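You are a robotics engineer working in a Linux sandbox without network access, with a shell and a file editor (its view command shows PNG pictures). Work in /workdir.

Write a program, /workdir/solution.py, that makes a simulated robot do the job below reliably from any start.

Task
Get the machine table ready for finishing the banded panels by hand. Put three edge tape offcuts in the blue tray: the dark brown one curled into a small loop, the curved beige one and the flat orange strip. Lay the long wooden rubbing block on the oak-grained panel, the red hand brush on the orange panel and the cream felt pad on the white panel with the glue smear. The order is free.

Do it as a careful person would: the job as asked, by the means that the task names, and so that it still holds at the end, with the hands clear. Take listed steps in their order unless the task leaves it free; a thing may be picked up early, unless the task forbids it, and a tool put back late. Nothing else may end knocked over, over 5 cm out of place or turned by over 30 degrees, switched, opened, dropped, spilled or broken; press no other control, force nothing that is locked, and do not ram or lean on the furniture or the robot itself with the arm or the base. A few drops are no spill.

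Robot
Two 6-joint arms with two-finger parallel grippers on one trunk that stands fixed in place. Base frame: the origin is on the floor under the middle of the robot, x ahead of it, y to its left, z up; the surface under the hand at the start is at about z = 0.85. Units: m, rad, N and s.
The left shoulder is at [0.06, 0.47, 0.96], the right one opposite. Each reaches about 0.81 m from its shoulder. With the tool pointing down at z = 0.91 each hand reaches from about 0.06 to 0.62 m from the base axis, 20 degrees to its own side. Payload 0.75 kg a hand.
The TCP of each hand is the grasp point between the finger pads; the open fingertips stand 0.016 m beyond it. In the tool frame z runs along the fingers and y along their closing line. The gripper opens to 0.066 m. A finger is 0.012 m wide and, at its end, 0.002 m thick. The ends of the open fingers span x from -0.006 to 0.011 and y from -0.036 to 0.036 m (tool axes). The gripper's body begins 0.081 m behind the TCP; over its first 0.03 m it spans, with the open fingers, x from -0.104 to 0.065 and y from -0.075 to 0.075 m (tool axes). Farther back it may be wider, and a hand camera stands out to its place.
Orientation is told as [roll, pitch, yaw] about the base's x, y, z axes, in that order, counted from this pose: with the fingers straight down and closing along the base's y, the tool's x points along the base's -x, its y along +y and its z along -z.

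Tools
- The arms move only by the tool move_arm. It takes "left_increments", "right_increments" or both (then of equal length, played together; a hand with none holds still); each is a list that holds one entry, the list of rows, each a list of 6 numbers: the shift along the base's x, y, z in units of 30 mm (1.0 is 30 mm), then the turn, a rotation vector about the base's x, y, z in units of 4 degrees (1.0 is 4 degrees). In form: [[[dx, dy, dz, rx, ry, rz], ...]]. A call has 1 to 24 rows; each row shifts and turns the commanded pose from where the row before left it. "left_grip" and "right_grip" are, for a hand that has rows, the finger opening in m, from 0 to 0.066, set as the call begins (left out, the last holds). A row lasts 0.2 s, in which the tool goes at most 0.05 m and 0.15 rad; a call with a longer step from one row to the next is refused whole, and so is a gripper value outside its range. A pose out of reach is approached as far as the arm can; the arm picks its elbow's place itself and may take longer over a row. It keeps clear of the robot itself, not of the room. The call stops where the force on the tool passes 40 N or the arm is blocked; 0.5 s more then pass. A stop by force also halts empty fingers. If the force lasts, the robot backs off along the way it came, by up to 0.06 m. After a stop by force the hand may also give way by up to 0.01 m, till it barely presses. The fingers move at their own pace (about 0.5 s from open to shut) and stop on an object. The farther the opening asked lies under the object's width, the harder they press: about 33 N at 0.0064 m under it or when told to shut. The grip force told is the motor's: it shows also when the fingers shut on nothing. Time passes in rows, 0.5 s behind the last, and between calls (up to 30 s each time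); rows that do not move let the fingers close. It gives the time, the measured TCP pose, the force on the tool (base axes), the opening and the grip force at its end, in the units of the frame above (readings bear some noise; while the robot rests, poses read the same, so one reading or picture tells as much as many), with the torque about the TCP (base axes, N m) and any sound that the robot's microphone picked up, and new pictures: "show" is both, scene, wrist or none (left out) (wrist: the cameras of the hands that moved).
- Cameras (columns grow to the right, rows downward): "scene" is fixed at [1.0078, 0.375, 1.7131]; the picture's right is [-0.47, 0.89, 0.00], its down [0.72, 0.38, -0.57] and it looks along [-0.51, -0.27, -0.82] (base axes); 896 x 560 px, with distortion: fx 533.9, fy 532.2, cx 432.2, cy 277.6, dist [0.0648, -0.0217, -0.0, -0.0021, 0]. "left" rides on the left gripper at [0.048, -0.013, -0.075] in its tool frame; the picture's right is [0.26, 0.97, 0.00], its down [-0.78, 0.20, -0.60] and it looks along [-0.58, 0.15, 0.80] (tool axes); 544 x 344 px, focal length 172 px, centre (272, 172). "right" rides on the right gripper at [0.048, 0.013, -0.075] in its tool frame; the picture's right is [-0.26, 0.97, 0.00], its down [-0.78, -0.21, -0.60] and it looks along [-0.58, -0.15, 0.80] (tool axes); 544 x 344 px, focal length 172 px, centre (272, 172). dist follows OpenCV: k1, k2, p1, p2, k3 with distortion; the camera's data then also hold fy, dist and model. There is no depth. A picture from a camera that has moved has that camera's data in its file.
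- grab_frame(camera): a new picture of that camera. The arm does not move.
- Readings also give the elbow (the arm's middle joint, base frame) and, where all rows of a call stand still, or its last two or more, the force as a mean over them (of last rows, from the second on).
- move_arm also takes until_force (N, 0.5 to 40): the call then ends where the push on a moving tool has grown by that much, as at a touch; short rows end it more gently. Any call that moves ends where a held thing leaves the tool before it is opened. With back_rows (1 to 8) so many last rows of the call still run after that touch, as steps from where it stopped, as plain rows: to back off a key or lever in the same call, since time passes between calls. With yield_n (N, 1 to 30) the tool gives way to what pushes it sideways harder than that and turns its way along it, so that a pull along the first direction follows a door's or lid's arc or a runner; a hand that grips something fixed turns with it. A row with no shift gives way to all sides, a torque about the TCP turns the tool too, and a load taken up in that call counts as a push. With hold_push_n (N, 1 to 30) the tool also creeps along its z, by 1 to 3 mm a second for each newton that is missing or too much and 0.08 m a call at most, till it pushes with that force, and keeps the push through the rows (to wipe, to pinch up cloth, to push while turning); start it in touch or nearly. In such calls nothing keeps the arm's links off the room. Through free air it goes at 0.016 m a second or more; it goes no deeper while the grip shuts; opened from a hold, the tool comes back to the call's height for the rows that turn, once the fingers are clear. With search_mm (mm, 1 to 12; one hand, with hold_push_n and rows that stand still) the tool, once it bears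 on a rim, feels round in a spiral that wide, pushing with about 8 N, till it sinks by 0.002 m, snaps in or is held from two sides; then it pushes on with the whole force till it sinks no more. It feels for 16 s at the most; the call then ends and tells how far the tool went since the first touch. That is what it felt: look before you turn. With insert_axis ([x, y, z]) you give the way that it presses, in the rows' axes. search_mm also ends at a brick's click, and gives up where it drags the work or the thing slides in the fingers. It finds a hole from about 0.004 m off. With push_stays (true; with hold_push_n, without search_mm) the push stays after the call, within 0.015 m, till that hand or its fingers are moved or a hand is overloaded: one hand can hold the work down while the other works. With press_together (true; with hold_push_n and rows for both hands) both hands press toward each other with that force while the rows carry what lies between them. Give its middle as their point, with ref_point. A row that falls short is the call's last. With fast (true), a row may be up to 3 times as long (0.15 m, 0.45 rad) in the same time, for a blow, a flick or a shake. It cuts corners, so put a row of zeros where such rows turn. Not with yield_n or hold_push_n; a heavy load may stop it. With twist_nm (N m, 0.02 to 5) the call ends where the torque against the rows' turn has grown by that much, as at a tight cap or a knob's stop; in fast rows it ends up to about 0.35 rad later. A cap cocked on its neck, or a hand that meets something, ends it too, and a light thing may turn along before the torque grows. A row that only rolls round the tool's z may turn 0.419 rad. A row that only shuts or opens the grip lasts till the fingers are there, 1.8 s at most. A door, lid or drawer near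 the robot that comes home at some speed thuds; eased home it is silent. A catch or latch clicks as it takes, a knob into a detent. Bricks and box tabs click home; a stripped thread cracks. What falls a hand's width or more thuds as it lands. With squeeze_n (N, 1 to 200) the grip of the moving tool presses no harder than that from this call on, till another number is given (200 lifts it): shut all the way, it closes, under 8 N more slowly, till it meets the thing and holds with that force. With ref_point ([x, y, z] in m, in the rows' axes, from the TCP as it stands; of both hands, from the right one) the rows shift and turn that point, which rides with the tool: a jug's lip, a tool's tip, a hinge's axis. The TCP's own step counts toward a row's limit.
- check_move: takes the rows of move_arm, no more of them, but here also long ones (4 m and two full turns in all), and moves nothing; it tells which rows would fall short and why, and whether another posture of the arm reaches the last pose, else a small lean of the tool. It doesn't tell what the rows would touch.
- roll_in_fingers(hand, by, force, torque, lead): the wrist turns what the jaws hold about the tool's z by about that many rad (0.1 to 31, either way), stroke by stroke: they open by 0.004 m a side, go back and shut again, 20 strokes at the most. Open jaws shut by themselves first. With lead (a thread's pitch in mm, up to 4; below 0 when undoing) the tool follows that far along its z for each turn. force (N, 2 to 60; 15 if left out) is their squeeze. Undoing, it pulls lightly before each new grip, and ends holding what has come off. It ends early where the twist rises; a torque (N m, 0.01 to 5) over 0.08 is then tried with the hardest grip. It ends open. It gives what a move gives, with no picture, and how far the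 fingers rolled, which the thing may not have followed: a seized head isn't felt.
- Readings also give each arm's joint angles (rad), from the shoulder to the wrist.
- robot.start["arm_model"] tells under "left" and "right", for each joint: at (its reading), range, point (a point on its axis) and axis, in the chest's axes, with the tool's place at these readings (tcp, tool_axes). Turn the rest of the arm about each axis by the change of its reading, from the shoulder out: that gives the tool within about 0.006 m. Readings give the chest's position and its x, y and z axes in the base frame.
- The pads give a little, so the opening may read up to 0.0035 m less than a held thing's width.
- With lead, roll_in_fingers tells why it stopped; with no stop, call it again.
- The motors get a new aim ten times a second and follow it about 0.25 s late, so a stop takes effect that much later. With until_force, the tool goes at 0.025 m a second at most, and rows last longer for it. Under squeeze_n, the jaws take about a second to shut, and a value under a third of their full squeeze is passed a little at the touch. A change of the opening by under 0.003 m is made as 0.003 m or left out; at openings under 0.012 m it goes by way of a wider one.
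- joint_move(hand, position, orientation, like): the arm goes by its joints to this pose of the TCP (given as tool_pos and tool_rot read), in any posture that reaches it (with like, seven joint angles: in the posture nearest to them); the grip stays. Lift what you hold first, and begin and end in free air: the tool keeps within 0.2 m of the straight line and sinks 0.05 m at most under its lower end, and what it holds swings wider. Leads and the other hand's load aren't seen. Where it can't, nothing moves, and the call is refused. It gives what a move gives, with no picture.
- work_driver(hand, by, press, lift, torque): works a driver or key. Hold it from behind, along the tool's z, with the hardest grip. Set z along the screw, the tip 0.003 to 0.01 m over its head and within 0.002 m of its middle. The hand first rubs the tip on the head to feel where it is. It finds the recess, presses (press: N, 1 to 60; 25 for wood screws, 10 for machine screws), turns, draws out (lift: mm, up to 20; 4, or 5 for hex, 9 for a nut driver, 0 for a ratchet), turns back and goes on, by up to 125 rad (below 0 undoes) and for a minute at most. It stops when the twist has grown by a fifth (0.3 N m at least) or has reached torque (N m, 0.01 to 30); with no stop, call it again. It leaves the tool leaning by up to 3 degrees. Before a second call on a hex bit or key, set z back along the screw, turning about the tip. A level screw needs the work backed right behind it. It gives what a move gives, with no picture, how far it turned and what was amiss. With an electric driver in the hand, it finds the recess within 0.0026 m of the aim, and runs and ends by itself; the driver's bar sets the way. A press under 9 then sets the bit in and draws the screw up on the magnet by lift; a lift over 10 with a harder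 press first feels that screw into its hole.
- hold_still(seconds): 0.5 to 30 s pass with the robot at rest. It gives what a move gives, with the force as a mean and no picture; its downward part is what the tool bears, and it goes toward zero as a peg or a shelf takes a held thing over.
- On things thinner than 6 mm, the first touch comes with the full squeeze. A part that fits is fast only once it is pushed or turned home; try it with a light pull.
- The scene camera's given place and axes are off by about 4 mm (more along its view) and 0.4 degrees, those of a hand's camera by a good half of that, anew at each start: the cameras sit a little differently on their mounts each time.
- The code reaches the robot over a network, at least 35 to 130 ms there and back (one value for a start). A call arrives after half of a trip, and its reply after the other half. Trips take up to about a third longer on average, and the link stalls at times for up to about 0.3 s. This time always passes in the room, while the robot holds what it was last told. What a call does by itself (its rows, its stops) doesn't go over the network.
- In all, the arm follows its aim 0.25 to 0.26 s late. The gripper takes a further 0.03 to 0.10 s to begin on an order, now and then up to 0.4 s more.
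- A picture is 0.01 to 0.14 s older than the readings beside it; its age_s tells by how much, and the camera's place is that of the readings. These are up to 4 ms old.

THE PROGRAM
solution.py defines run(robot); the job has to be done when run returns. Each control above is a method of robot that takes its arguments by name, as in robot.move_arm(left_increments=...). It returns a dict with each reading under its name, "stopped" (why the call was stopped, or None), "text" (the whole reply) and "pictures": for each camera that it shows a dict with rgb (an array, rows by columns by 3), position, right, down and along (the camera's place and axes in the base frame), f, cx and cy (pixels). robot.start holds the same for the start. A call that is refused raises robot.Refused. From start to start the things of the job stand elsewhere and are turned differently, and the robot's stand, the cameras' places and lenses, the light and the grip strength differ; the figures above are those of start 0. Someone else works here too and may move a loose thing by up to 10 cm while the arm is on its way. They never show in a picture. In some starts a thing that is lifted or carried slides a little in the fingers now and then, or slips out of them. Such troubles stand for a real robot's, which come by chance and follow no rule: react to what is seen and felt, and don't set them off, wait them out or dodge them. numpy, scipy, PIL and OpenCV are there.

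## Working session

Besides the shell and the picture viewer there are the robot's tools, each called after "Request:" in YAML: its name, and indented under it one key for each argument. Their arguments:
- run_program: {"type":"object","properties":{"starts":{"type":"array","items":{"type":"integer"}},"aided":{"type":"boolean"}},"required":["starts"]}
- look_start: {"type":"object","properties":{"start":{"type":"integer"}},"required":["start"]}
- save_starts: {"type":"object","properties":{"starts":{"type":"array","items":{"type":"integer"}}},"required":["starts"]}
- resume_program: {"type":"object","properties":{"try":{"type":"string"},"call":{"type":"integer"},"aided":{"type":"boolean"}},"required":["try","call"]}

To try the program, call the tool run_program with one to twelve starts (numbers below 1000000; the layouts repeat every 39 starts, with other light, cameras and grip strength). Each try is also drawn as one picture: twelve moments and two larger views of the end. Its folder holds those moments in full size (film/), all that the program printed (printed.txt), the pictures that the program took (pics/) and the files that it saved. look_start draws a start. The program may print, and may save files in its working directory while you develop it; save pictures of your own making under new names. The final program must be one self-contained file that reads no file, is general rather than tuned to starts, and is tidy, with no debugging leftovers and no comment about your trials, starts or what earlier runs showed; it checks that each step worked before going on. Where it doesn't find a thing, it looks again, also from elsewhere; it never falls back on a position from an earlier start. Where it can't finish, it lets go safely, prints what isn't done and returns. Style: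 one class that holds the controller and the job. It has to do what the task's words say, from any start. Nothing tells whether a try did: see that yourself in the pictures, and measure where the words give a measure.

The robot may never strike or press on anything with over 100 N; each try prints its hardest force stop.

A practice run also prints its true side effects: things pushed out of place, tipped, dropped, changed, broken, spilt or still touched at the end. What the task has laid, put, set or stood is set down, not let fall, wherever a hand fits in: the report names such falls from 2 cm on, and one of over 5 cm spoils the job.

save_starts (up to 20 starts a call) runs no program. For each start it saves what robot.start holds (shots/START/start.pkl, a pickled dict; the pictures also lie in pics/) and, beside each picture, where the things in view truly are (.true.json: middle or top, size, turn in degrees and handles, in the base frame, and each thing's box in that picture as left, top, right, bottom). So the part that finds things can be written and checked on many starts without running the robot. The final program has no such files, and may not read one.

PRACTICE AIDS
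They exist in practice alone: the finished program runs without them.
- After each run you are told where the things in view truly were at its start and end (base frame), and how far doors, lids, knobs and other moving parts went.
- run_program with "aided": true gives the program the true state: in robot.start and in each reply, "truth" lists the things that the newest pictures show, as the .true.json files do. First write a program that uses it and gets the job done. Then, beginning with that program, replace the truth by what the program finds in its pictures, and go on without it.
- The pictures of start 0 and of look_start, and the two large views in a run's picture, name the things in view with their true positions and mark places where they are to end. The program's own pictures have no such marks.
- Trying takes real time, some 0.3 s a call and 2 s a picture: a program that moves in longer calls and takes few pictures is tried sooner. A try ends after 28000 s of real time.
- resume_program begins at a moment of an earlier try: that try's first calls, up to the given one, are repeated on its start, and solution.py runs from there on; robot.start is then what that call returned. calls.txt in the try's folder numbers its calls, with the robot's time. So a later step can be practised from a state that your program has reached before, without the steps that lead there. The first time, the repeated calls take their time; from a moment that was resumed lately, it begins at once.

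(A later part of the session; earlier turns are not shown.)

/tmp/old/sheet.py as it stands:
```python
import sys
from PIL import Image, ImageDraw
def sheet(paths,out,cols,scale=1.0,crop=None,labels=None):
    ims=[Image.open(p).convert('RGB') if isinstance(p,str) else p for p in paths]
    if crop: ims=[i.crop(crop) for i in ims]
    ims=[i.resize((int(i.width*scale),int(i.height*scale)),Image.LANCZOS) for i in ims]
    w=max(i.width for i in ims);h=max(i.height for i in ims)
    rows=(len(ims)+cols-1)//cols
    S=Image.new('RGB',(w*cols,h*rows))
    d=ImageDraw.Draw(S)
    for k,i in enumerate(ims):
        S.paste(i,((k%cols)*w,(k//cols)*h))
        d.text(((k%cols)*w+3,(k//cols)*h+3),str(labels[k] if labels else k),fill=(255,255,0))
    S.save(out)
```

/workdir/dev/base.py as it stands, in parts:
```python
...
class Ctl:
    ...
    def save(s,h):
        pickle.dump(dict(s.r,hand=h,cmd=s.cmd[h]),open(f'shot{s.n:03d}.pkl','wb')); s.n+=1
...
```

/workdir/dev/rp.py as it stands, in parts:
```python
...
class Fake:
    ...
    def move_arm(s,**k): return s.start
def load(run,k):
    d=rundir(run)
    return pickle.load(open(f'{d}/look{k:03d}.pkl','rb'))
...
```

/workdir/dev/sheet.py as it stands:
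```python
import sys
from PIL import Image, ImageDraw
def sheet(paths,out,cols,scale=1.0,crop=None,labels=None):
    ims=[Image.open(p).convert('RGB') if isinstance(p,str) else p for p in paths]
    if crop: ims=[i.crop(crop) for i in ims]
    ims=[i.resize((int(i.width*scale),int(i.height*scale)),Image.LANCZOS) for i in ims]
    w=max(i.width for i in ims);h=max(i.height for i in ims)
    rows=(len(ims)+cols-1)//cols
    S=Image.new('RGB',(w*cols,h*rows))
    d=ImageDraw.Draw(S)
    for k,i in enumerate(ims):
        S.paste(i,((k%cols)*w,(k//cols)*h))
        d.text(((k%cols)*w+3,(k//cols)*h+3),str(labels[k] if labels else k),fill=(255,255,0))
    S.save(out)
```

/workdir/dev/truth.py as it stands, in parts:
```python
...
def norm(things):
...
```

Request:
resume_program:
  try: "032_start217"
  call: 121

```text
start 217: the program ran to its end; ended at 199 s after 2 calls; force stops 1, the hardest at 56 N; side effects: none; picture: runs/034_start217/film.png
truly, at the start (base frame, m): curled dark offcut middle [0.413, 0.227, 0.859], turned -82.0 degrees; blue offcut tray middle [0.47, 0.01, 0.872], turned 90.0 degrees; curled tape offcut middle [0.31, 0.102, 0.861], turned 69.0 degrees; wooden rubbing block middle [0.43, -0.21, 0.866], turned 0.0 degrees; oak drawer panel middle [0.64, -0.09, 0.859], turned 90.0 degrees; hand brush middle [0.503, 0.394, 0.889], turned -88.0 degrees; orange shelf panel middle [0.75, 0.23, 0.859], turned -146.0 degrees; hard felt pad middle [0.342, -0.121, 0.862], turned -179.0 degrees; white door panel middle [0.48, -0.34, 0.859], turned 0.0 degrees; tape offcut middle [0.502, -0.112, 0.85], turned -154.0 degrees; tape offcut middle [0.431, 0.023, 0.854], turned 90.0 degrees; tape offcut middle [0.456, 0.011, 0.854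], turned 90.0 degrees; tape offcut middle [0.483, 0.019, 0.854], turned 90.0 degrees; part label middle [0.64, -0.09, 0.868], turned 90.0 degrees; tool drawer middle [0.412, -0.147, 0.677], slid to 0.0 (shut 0.0, open 0.34)
truly, at the end (base frame, m): curled dark offcut middle [0.413, 0.227, 0.859], turned -82.0 degrees; blue offcut tray middle [0.47, 0.01, 0.872], turned 90.0 degrees; curled tape offcut middle [0.31, 0.102, 0.861], turned 69.0 degrees; wooden rubbing block middle [0.641, -0.1, 0.885], turned 52.0 degrees; oak drawer panel middle [0.64, -0.09, 0.859], turned 90.0 degrees; hand brush middle [0.741, 0.22, 0.907], turned -177.0 degrees; orange shelf panel middle [0.75, 0.23, 0.859], turned -146.0 degrees; hard felt pad middle [0.48, -0.339, 0.88], turned 150.0 degrees; white door panel middle [0.48, -0.34, 0.859], turned 0.0 degrees; tape offcut middle [0.298, -0.177, 0.85], turned 3.0 degrees; tool drawer middle [0.412, -0.147, 0.677], slid to 0.0 (shut 0.0, open 0.34); tape offcut middle [0.431, 0.023, 0.854], turned 90.0 degrees; tape offcut middle [0.456, 0.011, 0.854], turned 90.0 degrees; pliers middle [0.437, -0.168, 0.644], turned -4.0 degrees; hex key set middle [0.407, -0.07, 0.65], turned 0.0 degrees; flat screwdriver middle [0.447, -0.24, 0.651], turned 3.0 degrees
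truly, parts that move: tool drawer slides from 0 (shut) to 340 (open) mm: 0 at the start, 0 to 0 on the way, 0 at the end
stopped stopped in row 1 (right hand): the force on the tool passed its limit at 56 N (the readings are from after the stop); the commanded pose is now the measured one
clock 198.7
right_tool_pos [0.2608, -0.181, 0.8618]
right_tool_rot [0.037, -0.496, -0.028]
right_contact_force [-1.9, -2.5, -0.4]
right_mean force [-10.52, -10.3, 25.47]
right_moment [0.28, 0.0, 0.27]
right_width 0.0347
right_finger_force 0.1
right_joint angles [1.215, 0.113, 0.0, 2.251, -0.735, 0.71, 1.785]
right_elbow [0.0931, -0.383, 1.2509]
right joints allow a turn about the tool's z of [1.222, -4.712]
clock: 198.7
left_tool_pos: [0.2995, 0.3975, 1.0768]
left_tool_rot: [-0.049, -0.555, -0.592]
left_contact_force: [-1.3, 0.2, -0.6]
left_mean force: [-0.39, -0.24, -0.47]
left_moment: [0.02, 0.01, 0.02]
left_width: 0.0655
left_finger_force: 0.0
left_joint angles: [0.038, -0.677, 0.0, 2.197, 0.351, 1.
```

Request:
resume_program:
  try: "032_start220"
  call: 109

```text
start 220: the program ran to its end; ended at 161 s after 2 calls; force stops 1, the hardest at 40 N; side effects: none; picture: runs/035_start220/film.png
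truly, at the start (base frame, m): curled dark offcut middle [0.482, 0.064, 0.859], turned 60.0 degrees; blue offcut tray middle [0.463, -0.099, 0.872], turned 173.0 degrees; curled tape offcut middle [0.29, -0.103, 0.861], turned -130.0 degrees; wooden rubbing block middle [0.342, -0.355, 0.866], turned 82.0 degrees; oak drawer panel middle [0.692, -0.19, 0.859], turned 90.0 degrees; hand brush middle [0.399, 0.216, 0.889], turned 6.0 degrees; orange shelf panel middle [0.729, 0.173, 0.859], turned -1.0 degrees; hard felt pad middle [0.432, -0.258, 0.862], turned 176.0 degrees; white door panel middle [0.583, -0.452, 0.859], turned 166.0 degrees; tape offcut middle [0.557, -0.284, 0.85], turned -179.0 degrees; tape offcut middle [0.446, -0.136, 0.854], turned 173.0 degrees; tape offcut middle [0.46, -0.113, 0.854], turned 173.0 degrees; tape offcut middle [0.455, -0.085, 0.854], turned 173.0 degrees; part label middle [0.692, -0.19, 0.868], turned 90.0 degrees; tool drawer middle [0.362, -0.297, 0.677], slid to 0.0 (shut 0.0, open 0.34); spares drawer middle [0.362, 0.163, 0.677], slid to 0.0 (shut 0.0, open 0.34)
truly, at the end (base frame, m): curled dark offcut middle [0.482, 0.064, 0.859], turned 60.0 degrees; blue offcut tray middle [0.463, -0.099, 0.872], turned 173.0 degrees; curled tape offcut middle [0.29, -0.103, 0.861], turned -130.0 degrees; wooden rubbing block middle [0.693, -0.189, 0.884], turned 53.0 degrees; oak drawer panel middle [0.692, -0.19, 0.859], turned 90.0 degrees; hand brush middle [0.645, 0.2, 0.907], turned -40.0 degrees; orange shelf panel middle [0.729, 0.173, 0.859], turned -1.0 degrees; hard felt pad middle [0.581, -0.451, 0.88], turned 151.0 degrees; white door panel middle [0.583, -0.452, 0.859], turned 166.0 degrees; tape offcut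 middle [0.231, -0.284, 0.849], turned 180.0 degrees; tool drawer middle [0.362, -0.297, 0.677], slid to 0.0 (shut 0.0, open 0.34); hex key set middle [0.357, -0.22, 0.65], turned 0.0 degrees; tape offcut middle [0.446, -0.136, 0.854], turned 173.0 degrees; pliers middle [0.387, -0.318, 0.644], turned -4.0 degrees; tape measure middle [0.337, -0.14, 0.669], turned 0.0 degrees; flat screwdriver middle [0.397, -0.39, 0.651], turned 3.0 degrees
truly, parts that move: tool drawer slides from 0 (shut) to 340 (open) mm: 0 at the start, 0 to 0 on the way, 0 at the end; spares drawer slides from 0 (shut) to 340 (open) mm: 0 at the start, 0 to 0 on the way, 0 at the end; glue pot lid turns from 0 (shut) to 105 (open) degrees: -0 at the start, -0 to -0 on the way, -0 at the end; pressure roller turns from 0 (shut) to 360 (open) degrees: 0 at the start, 0 to 0 on the way, 0 at the end; glue roller turns from 0 (shut) to 360 (open) degrees: 0 at the start, 0 to 0 on the way, 0 at the end; wing screw turns from 0 (shut) to 180 (open) degrees: 0 at the start, 0 to 0 on the way, 0 at the end
stopped stopped in row 1 (right hand): the force on the tool passed its limit at 40 N (the readings are from after the stop); the commanded pose is now the measured one
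clock 160.3
right_tool_pos [0.212, -0.2762, 0.868]
right_tool_rot [0.059, -0.314, -0.035]
right_contact_force [2.9, 4.0, -1.0]
right_mean force [-10.02, -4.24, 10.86]
right_moment [-0.04, 0.02, -0.03]
right_width 0.0307
right_finger_force 0.1
right_joint angles [1.115, -0.234, 0.0, 2.569, -0.429, 0.663, 1.463]
right_elbow [0.055, -0.48, 1.2661]
right joints allow a turn about the tool's z of [1.571, -4.538]
clock: 160.3
left_tool_pos: [0.3012, 0.3973, 1.0692]
left_tool_rot: [-0.007, -0.494, -0.573]
left_contact_force: [-0.5, 0.4, -0.7]
left_mean force: [-0.19, 0.12, 0.1]
left_moment: [-0.01, -0.02, 0.03]
left_width: 0.0654
left_finger_force: 0.1
left_joint angles: [0.124, -0.656, 0.0, 2.19, 0.23, 1.169
```

```bash
cd /workdir && cp dev/final_032.py solution.py && grep -H "stopped in row" runs/0[12]*/printed.txt runs/03*/printed.txt | sed 's/(the readings.*//' | cut -c1-200; ls runs | awk -F_ '{print $1}' | sort | uniq -c | tr '\n' ' '; cat src/p4.py
```

```text
runs/010_start23/printed.txt:STOP stopped in row 1 (right hand): the force on the tool passed its limit at 47 N 
runs/012_start0/printed.txt:Trying again: stopped in row 2 (right hand): the force on the tool passed its limit at 40 N 
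runs/014_start1/printed.txt:Trying again: stopped in row 3 (right hand): the held thing left the tool; the commanded pose is now the measured one.
runs/014_start1/printed.txt:Trying again: stopped in row 2 (right hand): the held thing left the tool; the commanded pose is now the measured one.
runs/014_start1/printed.txt:Trying again: stopped in row 1 (right hand): the held thing left the tool; the commanded pose is now the measured one.
runs/014_start1/printed.txt:Trying again: stopped in row 2 (right hand): the held thing left the tool; the commanded pose is now the measured one.
runs/014_start1/printed.txt:Trying again: stopped in row 4 (right hand): the held thing left the tool; the commanded pose is now the measured one.
runs/014_start1/printed.txt:Trying again: stopped in row 2 (right hand): the held thing left the tool; the commanded pose is now the measured one.
runs/014_start1/printed.txt:Trying again: stopped in row 3 (right hand): the held thing left the tool; the commanded pose is now the measured one.
runs/014_start27/printed.txt:Trying again: stopped in row 2 (right hand): the held thing left the tool; the commanded pose is now the measured one.
runs/014_start27/printed.txt:Trying again: stopped in row 3 (right hand): the held thing left the tool; the commanded pose is now the measured one.
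runs/014_start27/printed.txt:Trying again: stopped in row 3 (right hand): the held thing left the tool; the commanded pose is now the measured one.
runs/014_start27/printed.txt:Trying again: stopped in row 3 (right hand): the held thing left the tool; the commanded pose is now the measured one.
runs/014_start27/printed.txt:Trying again: stopped in row 3 (right hand): the held thing left the tool; the commanded pose is now the measured one.
runs/014_start27/printed.txt:Trying again: stopped in row 3 (right hand): the held thing left the tool; the commanded pose is now the measured one.
runs/014_start27/printed.txt:Trying again: stopped in row 3 (right hand): the held thing left the tool; the commanded pose is now the measured one.
runs/014_start27/printed.txt:Trying again: stopped in row 2 (right hand): the held thing left the tool; the commanded pose is now the measured one.
runs/014_start27/printed.txt:Trying again: stopped in row 3 (right hand): the held thing left the tool; the commanded pose is now the measured one.
runs/014_start27/printed.txt:Trying again: stopped in row 2 (right hand): the held thing left the tool; the commanded pose is now the measured one.
runs/014_start27/printed.txt:Trying again: stopped in row 2 (right hand): the held thing left the tool; the commanded pose is now the measured one.
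runs/014_start27/printed.txt:Trying again: stopped in row 3 (right hand): the held thing left the tool; the commanded pose is now the measured one.
runs/014_start5/printed.txt:Trying again: stopped in row 2 (right hand): the held thing left the tool; the commanded pose is now the measured one.
runs/014_start5/printed.txt:Trying again: stopped in row 2 (right hand): the held thing left the tool; the commanded pose is now the measured one.
runs/014_start5/printed.txt:Trying again: stopped in row 1 (right hand): the held thing left the tool; the commanded pose is now the measured one.
runs/014_start5/printed.txt:Trying again: stopped in row 2 (right hand): the held thing left the tool; the commanded pose is now the measured one.
runs/014_start5/printed.txt:Trying again: stopped in row 2 (right hand): the held thing left the tool; the commanded pose is now the measured one.
runs/014_start5/printed.txt:Trying again: stopped in row 2 (right hand): the held thing left the tool; the commanded pose is now the measured one.
runs/014_start5/printed.txt:Trying again: stopped in row 1 (right hand): the held thing left the tool; the commanded pose is now the measured one.
runs/015_start1/printed.txt:Trying again: stopped in row 1 (left hand): the force on the tool passed its limit at 40 N 
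runs/016_start5/printed.txt:close None 0.043 0.045 7.6 stopped in row 3 (right hand): the held thing left the tool; 190.4
runs/016_start5/printed.txt:  wait 0.0446 6.3 stopped in row 4 (right hand): the held thing left the tool; 192.4
runs/017_start13/printed.txt:Trying again: stopped in row 23 (left hand): the force on the tool passed its limit at 40 N 
runs/017_start2/printed.txt:Trying again: stopped in row 5 (left hand): the force on the tool passed its limit at 40 N 
runs/017_start2/printed.txt:Trying again: stopped in row 3 (left hand): the force on the tool passed its limit at 40 N 
runs/017_start2/printed.txt:Trying again: stopped in row 2 (left hand): the arm was blocked; the commanded pose is now the measured one.
runs/017_start2/printed.txt:Trying again: stopped in row 3 (left hand): the force on the tool passed its limit at 40 N 
runs/017_start2/printed.txt:Trying again: stopped in row 4 (left hand): the force on the tool passed its limit at 40 N 
runs/017_start2/printed.txt:Trying again: stopped in row 7 (left hand): the force on the tool passed its limit at 40 N 
runs/017_start26/printed.txt:Trying again: stopped in row 1 (left hand): the force on the tool passed its limit at 40 N 
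runs/017_start26/printed.txt:Trying again: stopped in row 4 (left hand): the force on the tool passed its limit at 40 N 
runs/017_start26/printed.txt:Trying again: stopped in row 5 (left hand): the force on the tool passed its limit at 40 N 
runs/017_start26/printed.txt:Trying again: stopped in row 5 (left hand): the force on the tool passed its limit at 40 N 
runs/017_start26/printed.txt:Trying again: stopped in row 4 (left hand): the force on the tool passed its limit at 40 N 
runs/017_start26/printed.txt:Trying again: stopped in row 4 (left hand): the force on the tool passed its limit at 40 N 
runs/017_start26/printed.txt:Trying again: stopped in row 4 (left hand): the force on the tool passed its limit at 40 N 
runs/017_start26/printed.txt:Trying again: stopped in row 4 (left hand): the force on the tool passed its limit at 40 N 
runs/017_start26/printed.txt:Trying again: stopped in row 4 (left hand): the force on the tool passed its limit at 40 N 
runs/017_start26/printed.txt:Trying again: stopped in row 3 (left hand): the force on the tool passed its limit at 40 N 
runs/017_start26/printed.txt:Trying again: stopped in row 4 (left hand): the force on the tool passed its limit at 40 N 
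runs/017_start26/printed.txt:Trying again: stopped in row 4 (left hand): the force on the tool passed its limit at 40 N 
runs/017_start26/printed.txt:Trying again: stopped in row 4 (left hand): the force on the tool passed its limit at 40 N 
runs/017_start26/printed.txt:Trying again: stopped in row 4 (left hand): the force on the tool passed its limit at 40 N 
runs/017_start29/printed.txt:Trying again: stopped in row 1 (left hand): the force on the tool passed its limit at 40 N 
runs/017_start29/printed.txt:Trying again: stopped in row 4 (left hand): the force on the tool passed its limit at 40 N 
runs/017_start29/printed.txt:Trying again: stopped in row 4 (left hand): the force on the tool passed its limit at 40 N 
runs/017_start29/printed.txt:Trying again: stopped in row 4 (left hand): the force on the tool passed its limit at 40 N 
runs/017_start29/printed.txt:Trying again: stopped in row 4 (left hand): the force on the tool passed its limit at 40 N 
runs/017_start29/printed.txt:Trying again: stopped in row 19 (left hand): the force on the tool passed its limit at 40 N 
runs/017_start30/printed.txt:Trying again: stopped in row 6 (left hand): the force on the tool passed its limit at 40 N 
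runs/017_start30/printed.txt:Trying again: stopped in row 1 (right hand): the force on the tool passed its limit at 40 N 
runs/017_start35/printed.txt:Trying again: stopped in row 4 (left hand): the force on the tool passed its limit at 40 N 
runs/017_start35/printed.txt:Trying again: stopped in row 1 (left hand): the force on the tool passed its limit at 40 N 
runs/017_start35/printed.txt:Trying again: stopped in row 2 (left hand): the force on the tool passed its limit at 40 N 
runs/017_start35/printed.txt:Trying again: stopped in row 2 (left hand): the force on the tool passed its limit at 40 N 
runs/017_start35/printed.txt:Trying again: stopped in row 1 (left hand): the force on the tool passed its limit at 40 N 
runs/017_start35/printed.txt:Trying again: stopped in row 3 (left hand): the force on the tool passed its limit at 40 N 
runs/017_start9/printed.txt:Trying again: stopped in row 1 (left hand): the force on the tool passed its limit at 40 N 
runs/017_start9/printed.txt:Trying again: stopped in row 5 (left hand): the force on the tool passed its limit at 40 N 
runs/017_start9/printed.txt:Trying again: stopped in row 1 (left hand): the force on the tool passed its limit at 40 N 
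runs/017_start9/printed.txt:Trying again: stopped in row 5 (left hand): the force on the tool passed its limit at 40 N 
runs/017_start9/printed.txt:Trying again: stopped in row 4 (left hand): the force on the tool passed its limit at 40 N 
runs/017_start9/printed.txt:Trying again: stopped in row 1 (left hand): the force on the tool passed its limit at 40 N 
runs/017_start9/printed.txt:Trying again: stopped in row 1 (left hand): the force on the tool passed its limit at 40 N 
runs/017_start9/printed.txt:Trying again: stopped in row 4 (left hand): the force on the tool passed its limit at 40 N 
runs/017_start9/printed.txt:Trying again: stopped in row 4 (left hand): the force on the tool passed its limit at 40 N 
runs/017_start9/printed.txt:Trying again: stopped in row 1 (left hand): the force on the tool passed its limit at 40 N 
runs/017_start9/printed.txt:Trying again: stopped in row 4 (left hand): the force on the tool passed its limit at 40 N 
runs/017_start9/printed.txt:Trying again: stopped in row 1 (left hand): the force on the tool passed its limit at 40 N 
runs/017_start9/printed.txt:Trying again: stopped in row 1 (left hand): the force on the tool passed its limit at 40 N 
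runs/017_start9/printed.txt:Trying again: stopped in row 4 (left hand): the force on the tool passed its limit at 40 N 
runs/017_start9/printed.txt:Trying again: stopped in row 4 (left hand): the force on the tool passed its limit at 40 N 
runs/017_start9/printed.txt:Trying again: stopped in row 1 (left hand): the force on the tool passed its limit at 40 N 
runs/017_start9/printed.txt:Trying again: stopped in row 4 (left hand): the force on the tool passed its limit at 40 N 
runs/017_start9/printed.txt:Trying again: stopped in row 4 (left hand): the force on the tool passed its limit at 40 N 
runs/017_start9/printed.txt:Trying again: stopped in row 4 (left hand): the force on the tool passed its limit at 40 N 
runs/017_start9/printed.txt:Trying again: stopped in row 5 (left hand): the force on the tool passed its limit at 40 N 
runs/017_start9/printed.txt:Trying again: stopped in row 1 (left hand): the force on the tool passed its limit at 40 N 
runs/017_start9/printed.txt:Trying again: stopped in row 5 (left hand): the force on the tool passed its limit at 40 N 
runs/017_start9/printed.txt:Trying again: stopped in row 1 (left hand): the force on the tool passed its limit at 40 N 
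runs/018_start41/printed.txt:Trying again: stopped in row 1 (right hand): the force on the tool passed its limit at 50 N 
runs/018_start48/printed.txt:Trying again: stopped in row 1 (left hand): the force on the tool passed its limit at 40 N 
runs/018_start69/printed.txt:Trying again: stopped in row 1 (right hand): the force on the tool passed its limit at 40 N 
runs/019_start56/printed.txt:Trying again: stopped in row 1 (right hand): the force on the tool passed its limit at 40 N 
runs/019_start63/printed.txt:Trying again: stopped in row 1 (right hand): the force on the tool passed its limit at 40 N 
runs/019_start87/printed.txt:Trying again: stopped in row 3 (left hand): the force on the tool passed its limit at 40 N 
runs/019_start87/printed.txt:Trying again: stopped in row 2 (left hand): the force on the tool passed its limit at 40 N 
runs/021_start103/printed.txt:Trying again: stopped in row 1 (right hand): the force on the tool passed its limit at 40 N 
runs/021_start111/printed.txt:Trying again: stopped in row 2 (left hand): the force on the tool passed its limit at 40 N 
runs/021_start111/printed.txt:Trying again: stopped in row 2 (left hand): the force on the tool passed its limit at 40 N 
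runs/022_start122/printed.txt:Trying again: stopped in row 5 (right hand): the held thing left the tool; the commanded pose is now the measured one.
runs/022_start122/printed.txt:Trying again: stopped in row 1 (right hand): the force on the tool passed its limit at 49 N 
runs/022_start123/printed.txt:Trying again: stopped in row 7 (right hand): the held thing left the tool; the commanded pose is now the measured one.
runs/022_start124/printed.txt:Trying again: stopped in row 5 (right hand): the held thing left the tool; the commanded pose is now the measured one.
runs/022_start124/printed.txt:Trying again: stopped in row 8 (right hand): the held thing left the tool; the commanded pose is now the measured one.
runs/032_start217/printed.txt:Trying again: stopped in row 1 (right hand): the force on the tool passed its limit at 56 N 
runs/032_start220/printed.txt:Trying again: stopped in row 1 (right hand): the force on the tool passed its limit at 40 N 
runs/034_start217/printed.txt:stopped stopped in row 1 (right hand): the force on the tool passed its limit at 56 N 
runs/035_start220/printed.txt:stopped stopped in row 1 (right hand): the force on the tool passed its limit at 40 N 
      1 003       1 004       1 005       1 006       1 007       1 008       2 009       1 010       3 011       1 012       1 013       3 014       3 015       1 016      10 017      12 018      12 019       1 020      12 021      10 022       1 023      12 024      12 025       4 030       3 031      12 032       1 033       1 034       1 035 # ---------------------------------------------------------------- choosing grips and places

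OVERHANG = 0.022  # how far the flat strip is slid out over the table's edge


def wariness(frames, tried):
    """The cost of the frames being much like those that were tried before."""
    costs = np.zeros(len(frames))
    for other in tried:
        squares = (frames - other) ** 2
        shifts, spins = squares[:, :3, 3].sum(axis=1), squares[:, :3, :3].sum(axis=(1, 2))
        costs += 2 * np.exp(-shifts / 0.02 ** 2 - spins / 0.35 ** 2)
    return costs


def grasps(thing, holds, tips, distance, tried):
    """Ways to take the thing, cheapest first; a way's grasp is the tool's pose in the thing's axes."""
    form = thing.shape
    rows = [(hold, flip, tilt) for hold in holds for flip in (0, np.pi) for tilt in np.arange(-25, 51, 5) * DEG]
    local = np.array([tool_pose(x, y, tips, yaw + flip, tilt) for (x, y, yaw, _), flip, tilt in rows])
    costs = np.array([hold[3] + 1.5 * tilt ** 2 for hold, _, tilt in rows])
    palms = apply(local, PALM_POINTS)
    outside = (np.einsum('gnk,pfk->gnpf', palms, form.planes[..., :3]) + form.planes[..., 3]).max(axis=3).min(axis=2)
    costs += crowding(np.minimum(outside, palms[..., 2]), 0.02)
    frames = thing.pose @ local
    costs += wariness(frames, tried) + 0.3 * (1 + frames[:, 0, 0])  # the camera should face the table
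    tight = np.array([crowding(distance(apply(frames, hand_points(opening))), 0.012) + 0.3 * k
                      for k, opening in enumerate(form.openings)])
    costs += tight.min(axis=0)
    ways = [SimpleNamespace(cost=cost, hand=hand, grasp=grasp, opening=form.openings[k]) for hand in SHOULDERS
            for cost, grasp, k in zip(costs + posture_cost(hand, frames), local, tight.argmin(axis=0))]
    return sorted((way for way in ways if np.isfinite(way.cost)), key=lambda way: way.cost)


def spots_on(support, thing, heights, shared):
    """Poses for the thing on the support, with their costs; if shared, it should keep to one side.

    In the tray, a pose may lie a little above the floor so that the hand stays clear of the rim.
    """
    half, floor, walled = support.shape.size[:2] / 2, SUPPORTS[support.name], support.name == 'tray'
    x, y, yaw = combinations(np.linspace(-0.7, 0.7, 19), np.linspace(-0.7, 0.7, 15), np.arange(0, 360, 7.5) * DEG).T
    local = flat(x * half[0], y * half[1], yaw, floor)
    points = apply(local, thing.shape.underside)
    margin = (half - abs(apply(local, thing.shape.foot)[..., :2])).min(axis=(1, 2))
    costs = (0.5 if walled else 3.0) * (x ** 2 + y ** 2) + 8 * ramp(margin, 0.012, -0.04) ** 2
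    costs += 3 * ramp((half - abs(points[..., :2])).min(axis=(1, 2)), 0.005, -0.12)
    if shared:
        costs += 40 * (np.minimum(points[..., 1].max(axis=1), -points[..., 1].min(axis=1)) + 0.03)
    inside = margin > (0.004 if walled else -0.04)
    frames, distance = support.pose @ local[inside], distance_field(heights, TABLE + floor)
    costs = costs[inside] + crowding(distance(apply(frames, thing.shape.underside)), 0.007)
    lifts = (0.003, 0.008, 0.013) if walled else (0.0,)
    return SimpleNamespace(base=support, poses=np.vstack([raised(frames, lift) for lift in lifts]), distance=distance,
                           costs=np.concatenate([costs + 5000 * lift ** 2 for lift in lifts]))


def spots_on_table(edge, things, goal, thing, heights, cost):
    """Free poses among the things from which to take one anew, best with a leaning grip that reaches far."""
    along = apply(np.linalg.inv(edge.pose), np.array([other.pose[:3, 3] for other in things]))[:, 1]
    x, y, yaw = combinations(np.arange(0.06, 0.3, 0.02), np.arange(along.min(), along.max() + 0.01, 0.02),
                             np.arange(0, 360, 15) * DEG).T
    local, distance = flat(x, y, yaw), distance_field(heights, TABLE)
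    points, frames = apply(local, thing.shape.underside), edge.pose @ local
    costs = cost + 15 * np.hypot(x - 0.1, frames[:, 1, 3] - goal.pose[1, 3]) + 5 * (points[..., 0].min(axis=1) < 0.01)
    costs += 2 * crowding(distance(apply(edge.pose, points)), 0.02)
    x, y, yaw, _ = thing.shape.holds[-1]
    tools = frames @ tool_pose(x, y, thing.shape.tips, yaw + np.pi, 50 * DEG)
    costs += np.minimum(posture_cost('left' if goal.pose[1, 3] > 0 else 'right', tools), 5)
    costs += crowding(distance(apply(tools, PALM_POINTS[::4])), 0.04)
    return SimpleNamespace(base=edge, poses=frames, costs=costs, distance=distance)


def best_spot(hand, spots, grasp, opening, start, bound, shift=None):
    """The cost and pose of the cheapest spot, if it is under the bound, for a tool that comes from start.

    Where the arm's shift is known, its whole reach may be used.
    """
    tools = spots.poses @ grasp
    turning = abs(joints_for(hand, tools)[0][:, 5] - joints_for(hand, start)[0][5])
    costs = posture_cost(hand, tools) if shift is None else posture_cost(hand, pose(position=-shift) @ tools, 0)
    costs += spots.costs + 0.15 * turning + 0.2 * (1 + tools[:, 0, 0])
    costs += np.linalg.norm(tools[:, :2, 3] - start[:2, 3], axis=1)
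    best, points = (np.inf, None), hand_points(opening)
    for batch in np.array_split(np.argsort(costs), len(costs) // 200 + 1)[:12]:
        if costs[batch[0]] < min(bound, best[0]):
            full = costs[batch] + 1.5 * crowding(spots.distance(apply(tools[batch], points)), 0.012)
            best = min(best, (full.min(), spots.poses[batch[full.argmin()]]), key=lambda spot: spot[0])
    return best


def plan_carry(thing, ways, choices):
    """The cheapest of the ways to take the thing, counting the best spot among the choices that it allows."""
    best = SimpleNamespace(cost=np.inf)
    for spots in choices:
        for way in ways:
            if way.cost + spots.costs.min() < best.cost:
                cost = way.cost + best_spot(way.hand, spots, way.grasp, thing.shape.openings[-1],
                                            thing.pose @ way.grasp, best.cost - way.cost)[0]
                if cost < best.cost:
                    best = SimpleNamespace(cost=cost, way=way)
    return best


def plan_laying(held, tool, shift, choices):
    """The best spot for a held thing: its base, its floor and its pose in the base's axes, pitched if need be."""
    best = SimpleNamespace(cost=np.inf)
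    form, grasp = held.thing.shape, np.linalg.inv(held.grip)
    for spots in choices:
        for pitch in np.array([0, 4, -4, 8, -8, 15, -15, 25, -25, 40, -40, 60, -60]) * DEG:
            pitched = pose(turn(pitch * grasp[:3, 1]))
            lowest = apply(pitched, np.vstack(form.solids))[:, 2].min()
            pitched = raised(pitched, -min(lowest, apply(pitched @ grasp, FINGERTIP[None])[0, 2]))
            gaps, priced = apply(pitched, form.foot)[:, 2], copy(spots)
            falls = spots.poses[:, 2, 3] - spots.poses[:, 2, 3].min() + gaps.mean()
            priced.costs = spots.costs + 200 * gaps.max() + 8 * ramp(falls, 0.013, 0.025)
            priced.costs += 5 * crowding(apply(pitched @ grasp, PALM_POINTS)[:, 2], 0.012)
            cost, frame = best_spot(held.hand, priced, pitched @ grasp, form.openings[-1], tool, best.cost, shift)
            if cost < best.cost:
                best = SimpleNamespace(cost=cost, base=spots.base, floor=frame[2, 3],
                                       local=np.linalg.inv(spots.base.pose) @ frame @ pitched)
    return best


def plan_slide(strip, edge, heights, tried):
    """A way to take the strip by its trailing half, and the poses to slide it through till it overhangs the edge."""
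    distance = distance_field(heights, TABLE)
    best = SimpleNamespace(cost=np.inf)
    exits = np.arange(-0.4, 0.4, 0.015)
    for way in grasps(strip, holds_along([-0.016, 0.016], cost=0), 0.0, distance, tried)[:40]:
        if way.cost > best.cost:
            break
        ends = edge.pose @ flat(0.035 - OVERHANG, exits, 0 if way.grasp[0, 3] > 0 else np.pi)
        points = np.vstack([strip.shape.underside, apply(way.grasp, hand_points(0.03)[::2])])
        spin = between(strip.pose, ends[0])[5]
        rolls = joints_for(way.hand, ends @ way.grasp)[0][:, 5] - joints_for(way.hand, strip.pose @ way.grasp)[0][5]
        costs = way.cost + posture_cost(way.hand, ends @ way.grasp) + 0.5 * abs(spin) + 9 * (abs(rolls + spin) > np.pi)
        costs += 3 * np.linalg.norm(ends[:, :2, 3] - strip.pose[:2, 3], axis=1)
        costs += crowding(distance(apply(ends, points)), 0.04)
        for k in np.argsort(costs)[:8]:
            for share, aside in combinations([0.25, 0.5, 0.75], [0, -0.03, 0.03, -0.07, 0.07]):
                x, y = strip.pose[:2, 3] + share * (ends[k, :2, 3] - strip.pose[:2, 3]) + (0, aside)
                via = flat(x, y, yaw_of(ends[k]), TABLE)
                path = np.array(line(strip.pose, via, 0.01, 0.15) + line(via, ends[k], 0.01))
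                gaps = distance(apply(path, points))
                cost = costs[k] + 5 * abs(aside) + 0.5 * crowding(gaps, 0.02).sum()
                if cost < best.cost:
                    best = SimpleNamespace(cost=cost, way=way, stops=[via, ends[k]])
    return best
```

```bash
cd /workdir && python - <<'E'
import sys; sys.path.insert(0,'dev')
from sheet import sheet
sheet(['runs/033_start217/probe_right.png','runs/034_start217/probe_right.png','runs/032_start220/pics/129_right.png','runs/035_start220/probe_right.png'],'dev/s.png',2,2.0,crop=(120,40,440,240),labels=['217 before shut','217 after stop','220 last slide look','220 after stop'])
E
```

```text
(no output)
```

View /workdir/dev/s.png

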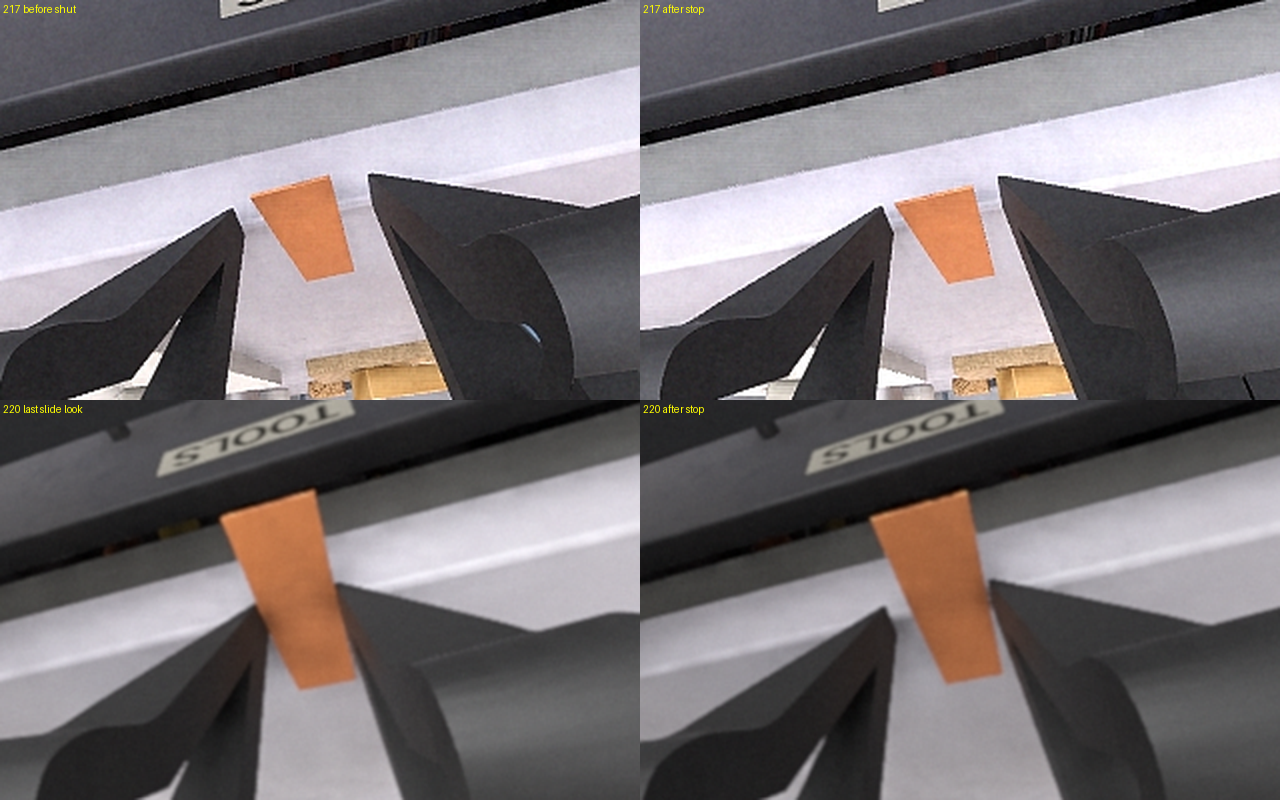

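```bash
cd /workdir && ls runs/024_start13*/ | head -12 | tr '\n' ' '; echo; sed -n 90,140p src/debug.py | cut -c1-200; python - <<'E'
import glob, pickle, numpy as np
rows=[];rel=[]
for f in sorted(glob.glob('runs/0[23]*_start*/moves.pkl')):
    M=pickle.load(open(f,'rb'))
    for k,m in enumerate(M):
        o=m['options']
        if 'squeeze_n' in o and 'hold_push_n' not in o:
            p=M[k-1]
            name=M[k+1]['held'] if k+1<len(M) else None
            rows.append((f.split('/')[1],name,p['F'],m['F'],m['stopped'] and m['stopped'][:60]))
        if k and 'hold_push_n' in M[k-1]['options'] and 'hold_push_n' not in o and any('grip' in x for x in o):
            rel.append((f.split('/')[1],M[k-1]['F'],m['F'],m['stopped'] and m['stopped'][:60], (m['after'][:3,3]-m['before'][:3,3])*1000))
print(len(rows),len(rel))
for n in ('brush','block','pad','strip','curve','loop',None):
    z=np.array([r[2][2] for r in rows if r[1]==n])
    if len(z): print(n,len(z),np.percentile(z,[0,10,50,90,97,100]).round(1))
for r in rows:
    if r[2][2]>11 or r[4]: print(r)
F=np.array([r[1] for r in rel]);G=np.array([r[2] for r in rel])
print('before release',np.percentile(F[:,2],[0,10,50,90,100]),'after',np.percentile(np.linalg.norm(G,axis=1),[0,10,50,90,100]))
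for r in rel:
    if r[3] or np.linalg.norm(r[2])>18: print(r)
E
```

```text
runs/024_start133/: calls.txt film film.png fit000.jpg fit001.jpg fit002.jpg fit003.jpg fit004.jpg fit005.jpg fit006.jpg fit007.jpg 
        if ignored: _p(f'  alone {p.cost:.1f}'); return p
        if np.isfinite(p.cost):
            g = p.way.grasp; _p(f'PLAN {thing.name} c{self.calls} cost {p.cost:.1f} ({p.way.cost:.1f}) {p.way.hand} at {_f(g[:2, 3])} tilt {np.arctan2(-g[2, 0], -g[2, 2]) / DEG:.0f} open {p.way.openin
        else: _p('PLAN', thing.name, 'none')
        return p
    def lay(self):
        _p('LAY', self.held.thing.name, 'c', self.calls); super().lay()
    def close_on(self, thing, way, opening, **o):
        try: super().close_on(thing, way, opening, **o)
        finally: _p('    closed', self.width(way.hand), self.reply[way.hand + '_finger_force'])
    def recover(self):
        _p('RECOVER c', self.calls, self.reply['stopped'], getattr(self, 'last', '')); super().recover()
    def work(self):
        try: super().work()
        except RuntimeError as e: self.last = str(e)[:80]; raise
    def survey(self):
        _p('SURVEY'); super().survey()
        Image.fromarray(np.uint8(np.clip((height_map(self.resting(), self.clutter) - TABLE) / .18, 0, 1) ** .6 * 255)).save(f'map{self.n:03d}.png')

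class Dropping(Logged):
    """fault injection: lets things fall on their first carry"""
    def __init__(self, robot):
        super().__init__(robot); self.rng = np.random.default_rng(int(abs(robot.start['left_joint angles'][0]) * 1e3 + abs(robot.start['right_tool_pos'][0]) * 1e6))
        self.todrop = {n for n in GOALS if self.rng.random() < DROP}; self.carrying = False
    def travel(self, hand, target, opening=None):
        self.carrying = bool(self.held and self.held.thing.name in self.todrop)
        try: super().travel(hand, target, opening)
        finally: self.carrying = False
    def follow(self, hand, frames, **o):
        if not self.carrying: return super().follow(hand, frames, **o)
        self.carrying = False; t = self.held.thing; self.todrop.discard(t.name)
        k = int(self.rng.uniform(0, .8) * len(frames)) + 1; super().follow(hand, frames[:k], **o)
        silent = self.rng.random() < .3
        _p('INJECT drop', t.name, 'silent' if silent else '', _f(t.pose[:3, 3])); print('INJECT', t.name, 'silent' if silent else '')
        self.command(hand, [STILL] * 4, grip=max(self.width(hand), t.shape.width) + .01); self.command(hand, [STILL] * 3, grip=t.shape.shut)
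        if silent: return super().follow(hand, frames[k:] or frames[-1:], **o)
        self.forget_load(); raise RuntimeError('the held thing left the tool')

class Refusing(Logged):
    """fault injection: the first grip of each thing cannot be laid"""
    def __init__(self, robot): super().__init__(robot); self.refused = set()
    def lay(self):
        t = self.held.thing
        if t.name in self.refused: return super().lay()
        self.refused.add(t.name); h = self.held.hand
        spot = plan_laying(self.held, self.tool(h), self.flaws[h][6:], self.choices(t))
        self.travel(h, spot.base.pose @ spot.local @ np.linalg.inv(self.held.grip)); self.held.layings = MOST_LAYINGS
        _p('INJECT refusal', t.name); raise RuntimeError('injected')

DROP = 0
KIND = Refusing
296 0
brush 47 [-12.5  -7.6   0.7   7.    8.3   8.8]
block 52 [-7.   0.5  5.3  6.4  6.7  6.8]
pad 51 [-8.8 -0.3  5.9  6.9  7.3 25.5]
strip 48 [-9.1  3.2  6.5  7.6 14.9 21. ]
curve 48 [-7.8 -0.2  5.6  7.   7.5  7.8]
loop 47 [-3.4  1.4  6.4  7.8  8.2  8.8]
None 3 [-0.5 -0.3  0.3 25.5 29.9 31.8]
('022_start122', None, [-8.9, -3.6, 31.8], [-5.6, -8.7, 11.3], 'stopped in row 1 (right hand): the force on the tool passed ')
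('022_start125', 'strip', [-5.1, 0.8, 21.0], [-7.1, -4.5, 21.2], None)
('022_start128', 'pad', [5.1, 2.9, 25.5], [0.6, -0.1, 9.4], None)
('024_start139', 'strip', [-5.4, 0.7, 19.8], [-5.0, 2.5, 19.0], None)Traceback (most recent call last):
  File "<stdin>", line 20, in <module>
IndexError: too many indices for array: array is 1-dimensional, but 2 were indexed
```

```bash
cd /workdir && python - <<'E'
import glob, pickle, numpy as np
rel=[]
for f in sorted(glob.glob('runs/0[23]*_start*/moves.pkl')):
    M=pickle.load(open(f,'rb'))
    for k,m in enumerate(M):
        o=m['options']
        if k and 'hold_push_n' in M[k-1]['options'] and 'hold_push_n' not in o:
            rel.append((f.split('/')[1],M[k-1]['F'],m['F'],m['stopped'] and m['stopped'][:60], ((m['after'][:3,3]-m['before'][:3,3])*1000).round(1), M[k-1]['w'], m['w'], M[k-2]['F']))
F=np.array([r[1] for r in rel]);G=np.array([r[2] for r in rel])
print(len(rel),'before release',np.percentile(F[:,2],[0,10,50,90,100]),'after',np.percentile(np.linalg.norm(G,axis=1),[0,10,50,90,100]))
for r in sorted(rel,key=lambda r:-np.linalg.norm(r[2]))[:8]+[r for r in rel if r[3]]: print(r)
E
```

```text
49 before release [ 7.2   8.94 10.8  14.   20.2 ] after [ 0.76157731  1.30427047 12.68305957 19.96311631 25.07907494]
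('024_start138', [7.5, 10.2, 20.2], [6.0, 6.0, 23.6], None, array([-0.1, -4. ,  0.1]), 0.0218, 0.0331, [6.6, 11.3, 26.1])
('024_start142', [6.5, 6.8, 15.1], [1.1, -2.1, 22.5], None, array([-0.1, -4.2, -0.1]), 0.0218, 0.032, [6.5, 7.7, 18.3])
('021_start82', [14.4, 9.9, 17.7], [11.1, -2.7, 18.7], None, array([-0.4, -4.7,  0.6]), 0.0218, 0.033, [13.7, 9.7, 18.0])
('021_start115', [6.0, 11.9, 10.8], [8.1, 14.8, 11.8], None, array([-0.6,  1.2,  0. ]), 0.0218, 0.0323, [6.9, 11.8, 11.2])
('030_start1029', [7.7, 8.1, 10.7], [10.2, 13.4, 11.8], None, array([-1.1,  1.2,  0.7]), 0.0217, 0.0326, [8.4, 8.5, 13.6])
('021_start110', [8.2, 9.4, 11.9], [9.4, 13.2, 11.4], None, array([-0.5,  1.9,  0.3]), 0.022, 0.0328, [9.7, 10.3, 14.3])
('024_start134', [7.9, 9.1, 11.1], [10.2, 13.4, 9.4], None, array([-0.5,  2. ,  0.3]), 0.0216, 0.0328, [7.3, 8.7, 16.9])
('024_start141', [12.5, 8.8, 11.0], [13.2, 11.4, 7.0], None, array([-0.1,  3. ,  0.1]), 0.0217, 0.0325, [13.1, 8.9, 10.5])
('021_start103', [4.4, 4.5, 14.4], [0.6, -0.7, -1.7], 'stopped in row 1 (right hand): the force on the tool passed ', array([ 0.6, -2.6,  0.3]), 0.0218, 0.0294, [6.7, 6.9, 19.0])
```

```bash
cd /workdir && cat > solution.py <<'E'
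from PIL import Image
import numpy as np
def run(robot):
    S = [0.0] * 6
    def go(tag, rows, **o):
        r = robot.move_arm(right_increments=[rows], show='wrist', **o)
        print(tag, r['right_tool_pos'], r['right_contact_force'], r['right_width'], r['right_finger_force'], r['stopped'])
        Image.fromarray(np.asarray(r['pictures']['right']['rgb'], np.uint8)).save(f'probe_{tag}.png')
    go('a', [S] * 4, hold_push_n=2)
    go('b', [S] * 4, hold_push_n=2, right_grip=0.0195, squeeze_n=200)
    go('c', [[0, 0, .4, 0, 0, 0]] * 4)
    go('d', [[.5, .5, .3, 0, 0, 0]] * 5)
E
```

```text
(no output)
```

Request:
resume_program:
  try: "032_start217"
  call: 120

```text
start 217: the program ran to its end; ended at 205 s after 4 calls; force stops 0; side effects: offcut is still touched; picture: runs/036_start217/film.png
truly, at the start (base frame, m): curled dark offcut middle [0.413, 0.227, 0.859], turned -82.0 degrees; blue offcut tray middle [0.47, 0.01, 0.872], turned 90.0 degrees; curled tape offcut middle [0.31, 0.102, 0.861], turned 69.0 degrees; wooden rubbing block middle [0.43, -0.21, 0.866], turned 0.0 degrees; oak drawer panel middle [0.64, -0.09, 0.859], turned 90.0 degrees; hand brush middle [0.503, 0.394, 0.889], turned -88.0 degrees; orange shelf panel middle [0.75, 0.23, 0.859], turned -146.0 degrees; hard felt pad middle [0.342, -0.121, 0.862], turned -179.0 degrees; white door panel middle [0.48, -0.34, 0.859], turned 0.0 degrees; tape offcut middle [0.502, -0.112, 0.85], turned -154.0 degrees; tape offcut middle [0.431, 0.023, 0.854], turned 90.0 degrees; tape offcut middle [0.456, 0.011, 0.854], turned 90.0 degrees; tape offcut middle [0.483, 0.019, 0.854], turned 90.0 degrees; part label middle [0.64, -0.09, 0.868], turned 90.0 degrees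; tool drawer middle [0.412, -0.147, 0.677], slid to 0.0 (shut 0.0, open 0.34)
truly, at the end (base frame, m): curled dark offcut middle [0.413, 0.227, 0.859], turned -82.0 degrees; blue offcut tray middle [0.47, 0.01, 0.872], turned 90.0 degrees; curled tape offcut middle [0.31, 0.102, 0.861], turned 69.0 degrees; wooden rubbing block middle [0.641, -0.1, 0.885], turned 52.0 degrees; oak drawer panel middle [0.64, -0.09, 0.859], turned 90.0 degrees; hand brush middle [0.741, 0.22, 0.907], turned -177.0 degrees; orange shelf panel middle [0.75, 0.23, 0.859], turned -146.0 degrees; hard felt pad middle [0.48, -0.339, 0.88], turned 150.0 degrees; white door panel middle [0.48, -0.34, 0.859], turned 0.0 degrees; tape offcut middle [0.364, -0.105, 0.925], turned 1.0 degrees; tape offcut middle [0.431, 0.023, 0.854], turned 90.0 degrees; tape offcut middle [0.456, 0.011, 0.854], turned 90.0 degrees; tape offcut middle [0.483, 0.019, 0.854], turned 90.0 degrees; tool drawer middle [0.412, -0.147, 0.677], slid to 0.0 (shut 0.0, open 0.34); part label middle [0.64, -0.09, 0.868], turned 90.0 degrees; spares drawer middle [0.412, 0.313, 0.677], slid to 0.0 (shut 0.0, open 0.34)
truly, parts that move: tool drawer slides from 0 (shut) to 340 (open) mm: 0 at the start, 0 to 0 on the way, 0 at the end; spares drawer slides from 0 (shut) to 340 (open) mm: 0 at the start, 0 to 0 on the way, 0 at the end
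a [0.2578, -0.1785, 0.8607] [2.3, 1.4, 4.2] 0.0396 0.0 None
b [0.258, -0.1787, 0.8602] [-0.3, -1.5, 9.1] 0.0214 12.8 None
c [0.2557, -0.1842, 0.8922] [0.9, -0.9, -10.5] 0.0214 12.8 None
d [0.3297, -0.1077, 0.945] [-7.4, -14.7, -2.1] 0.0214 12.6 None
```

```bash
cd /workdir && cp dev/final_032.py solution.py && ls runs | tail -2
```

```text
035_start220
036_start217
```

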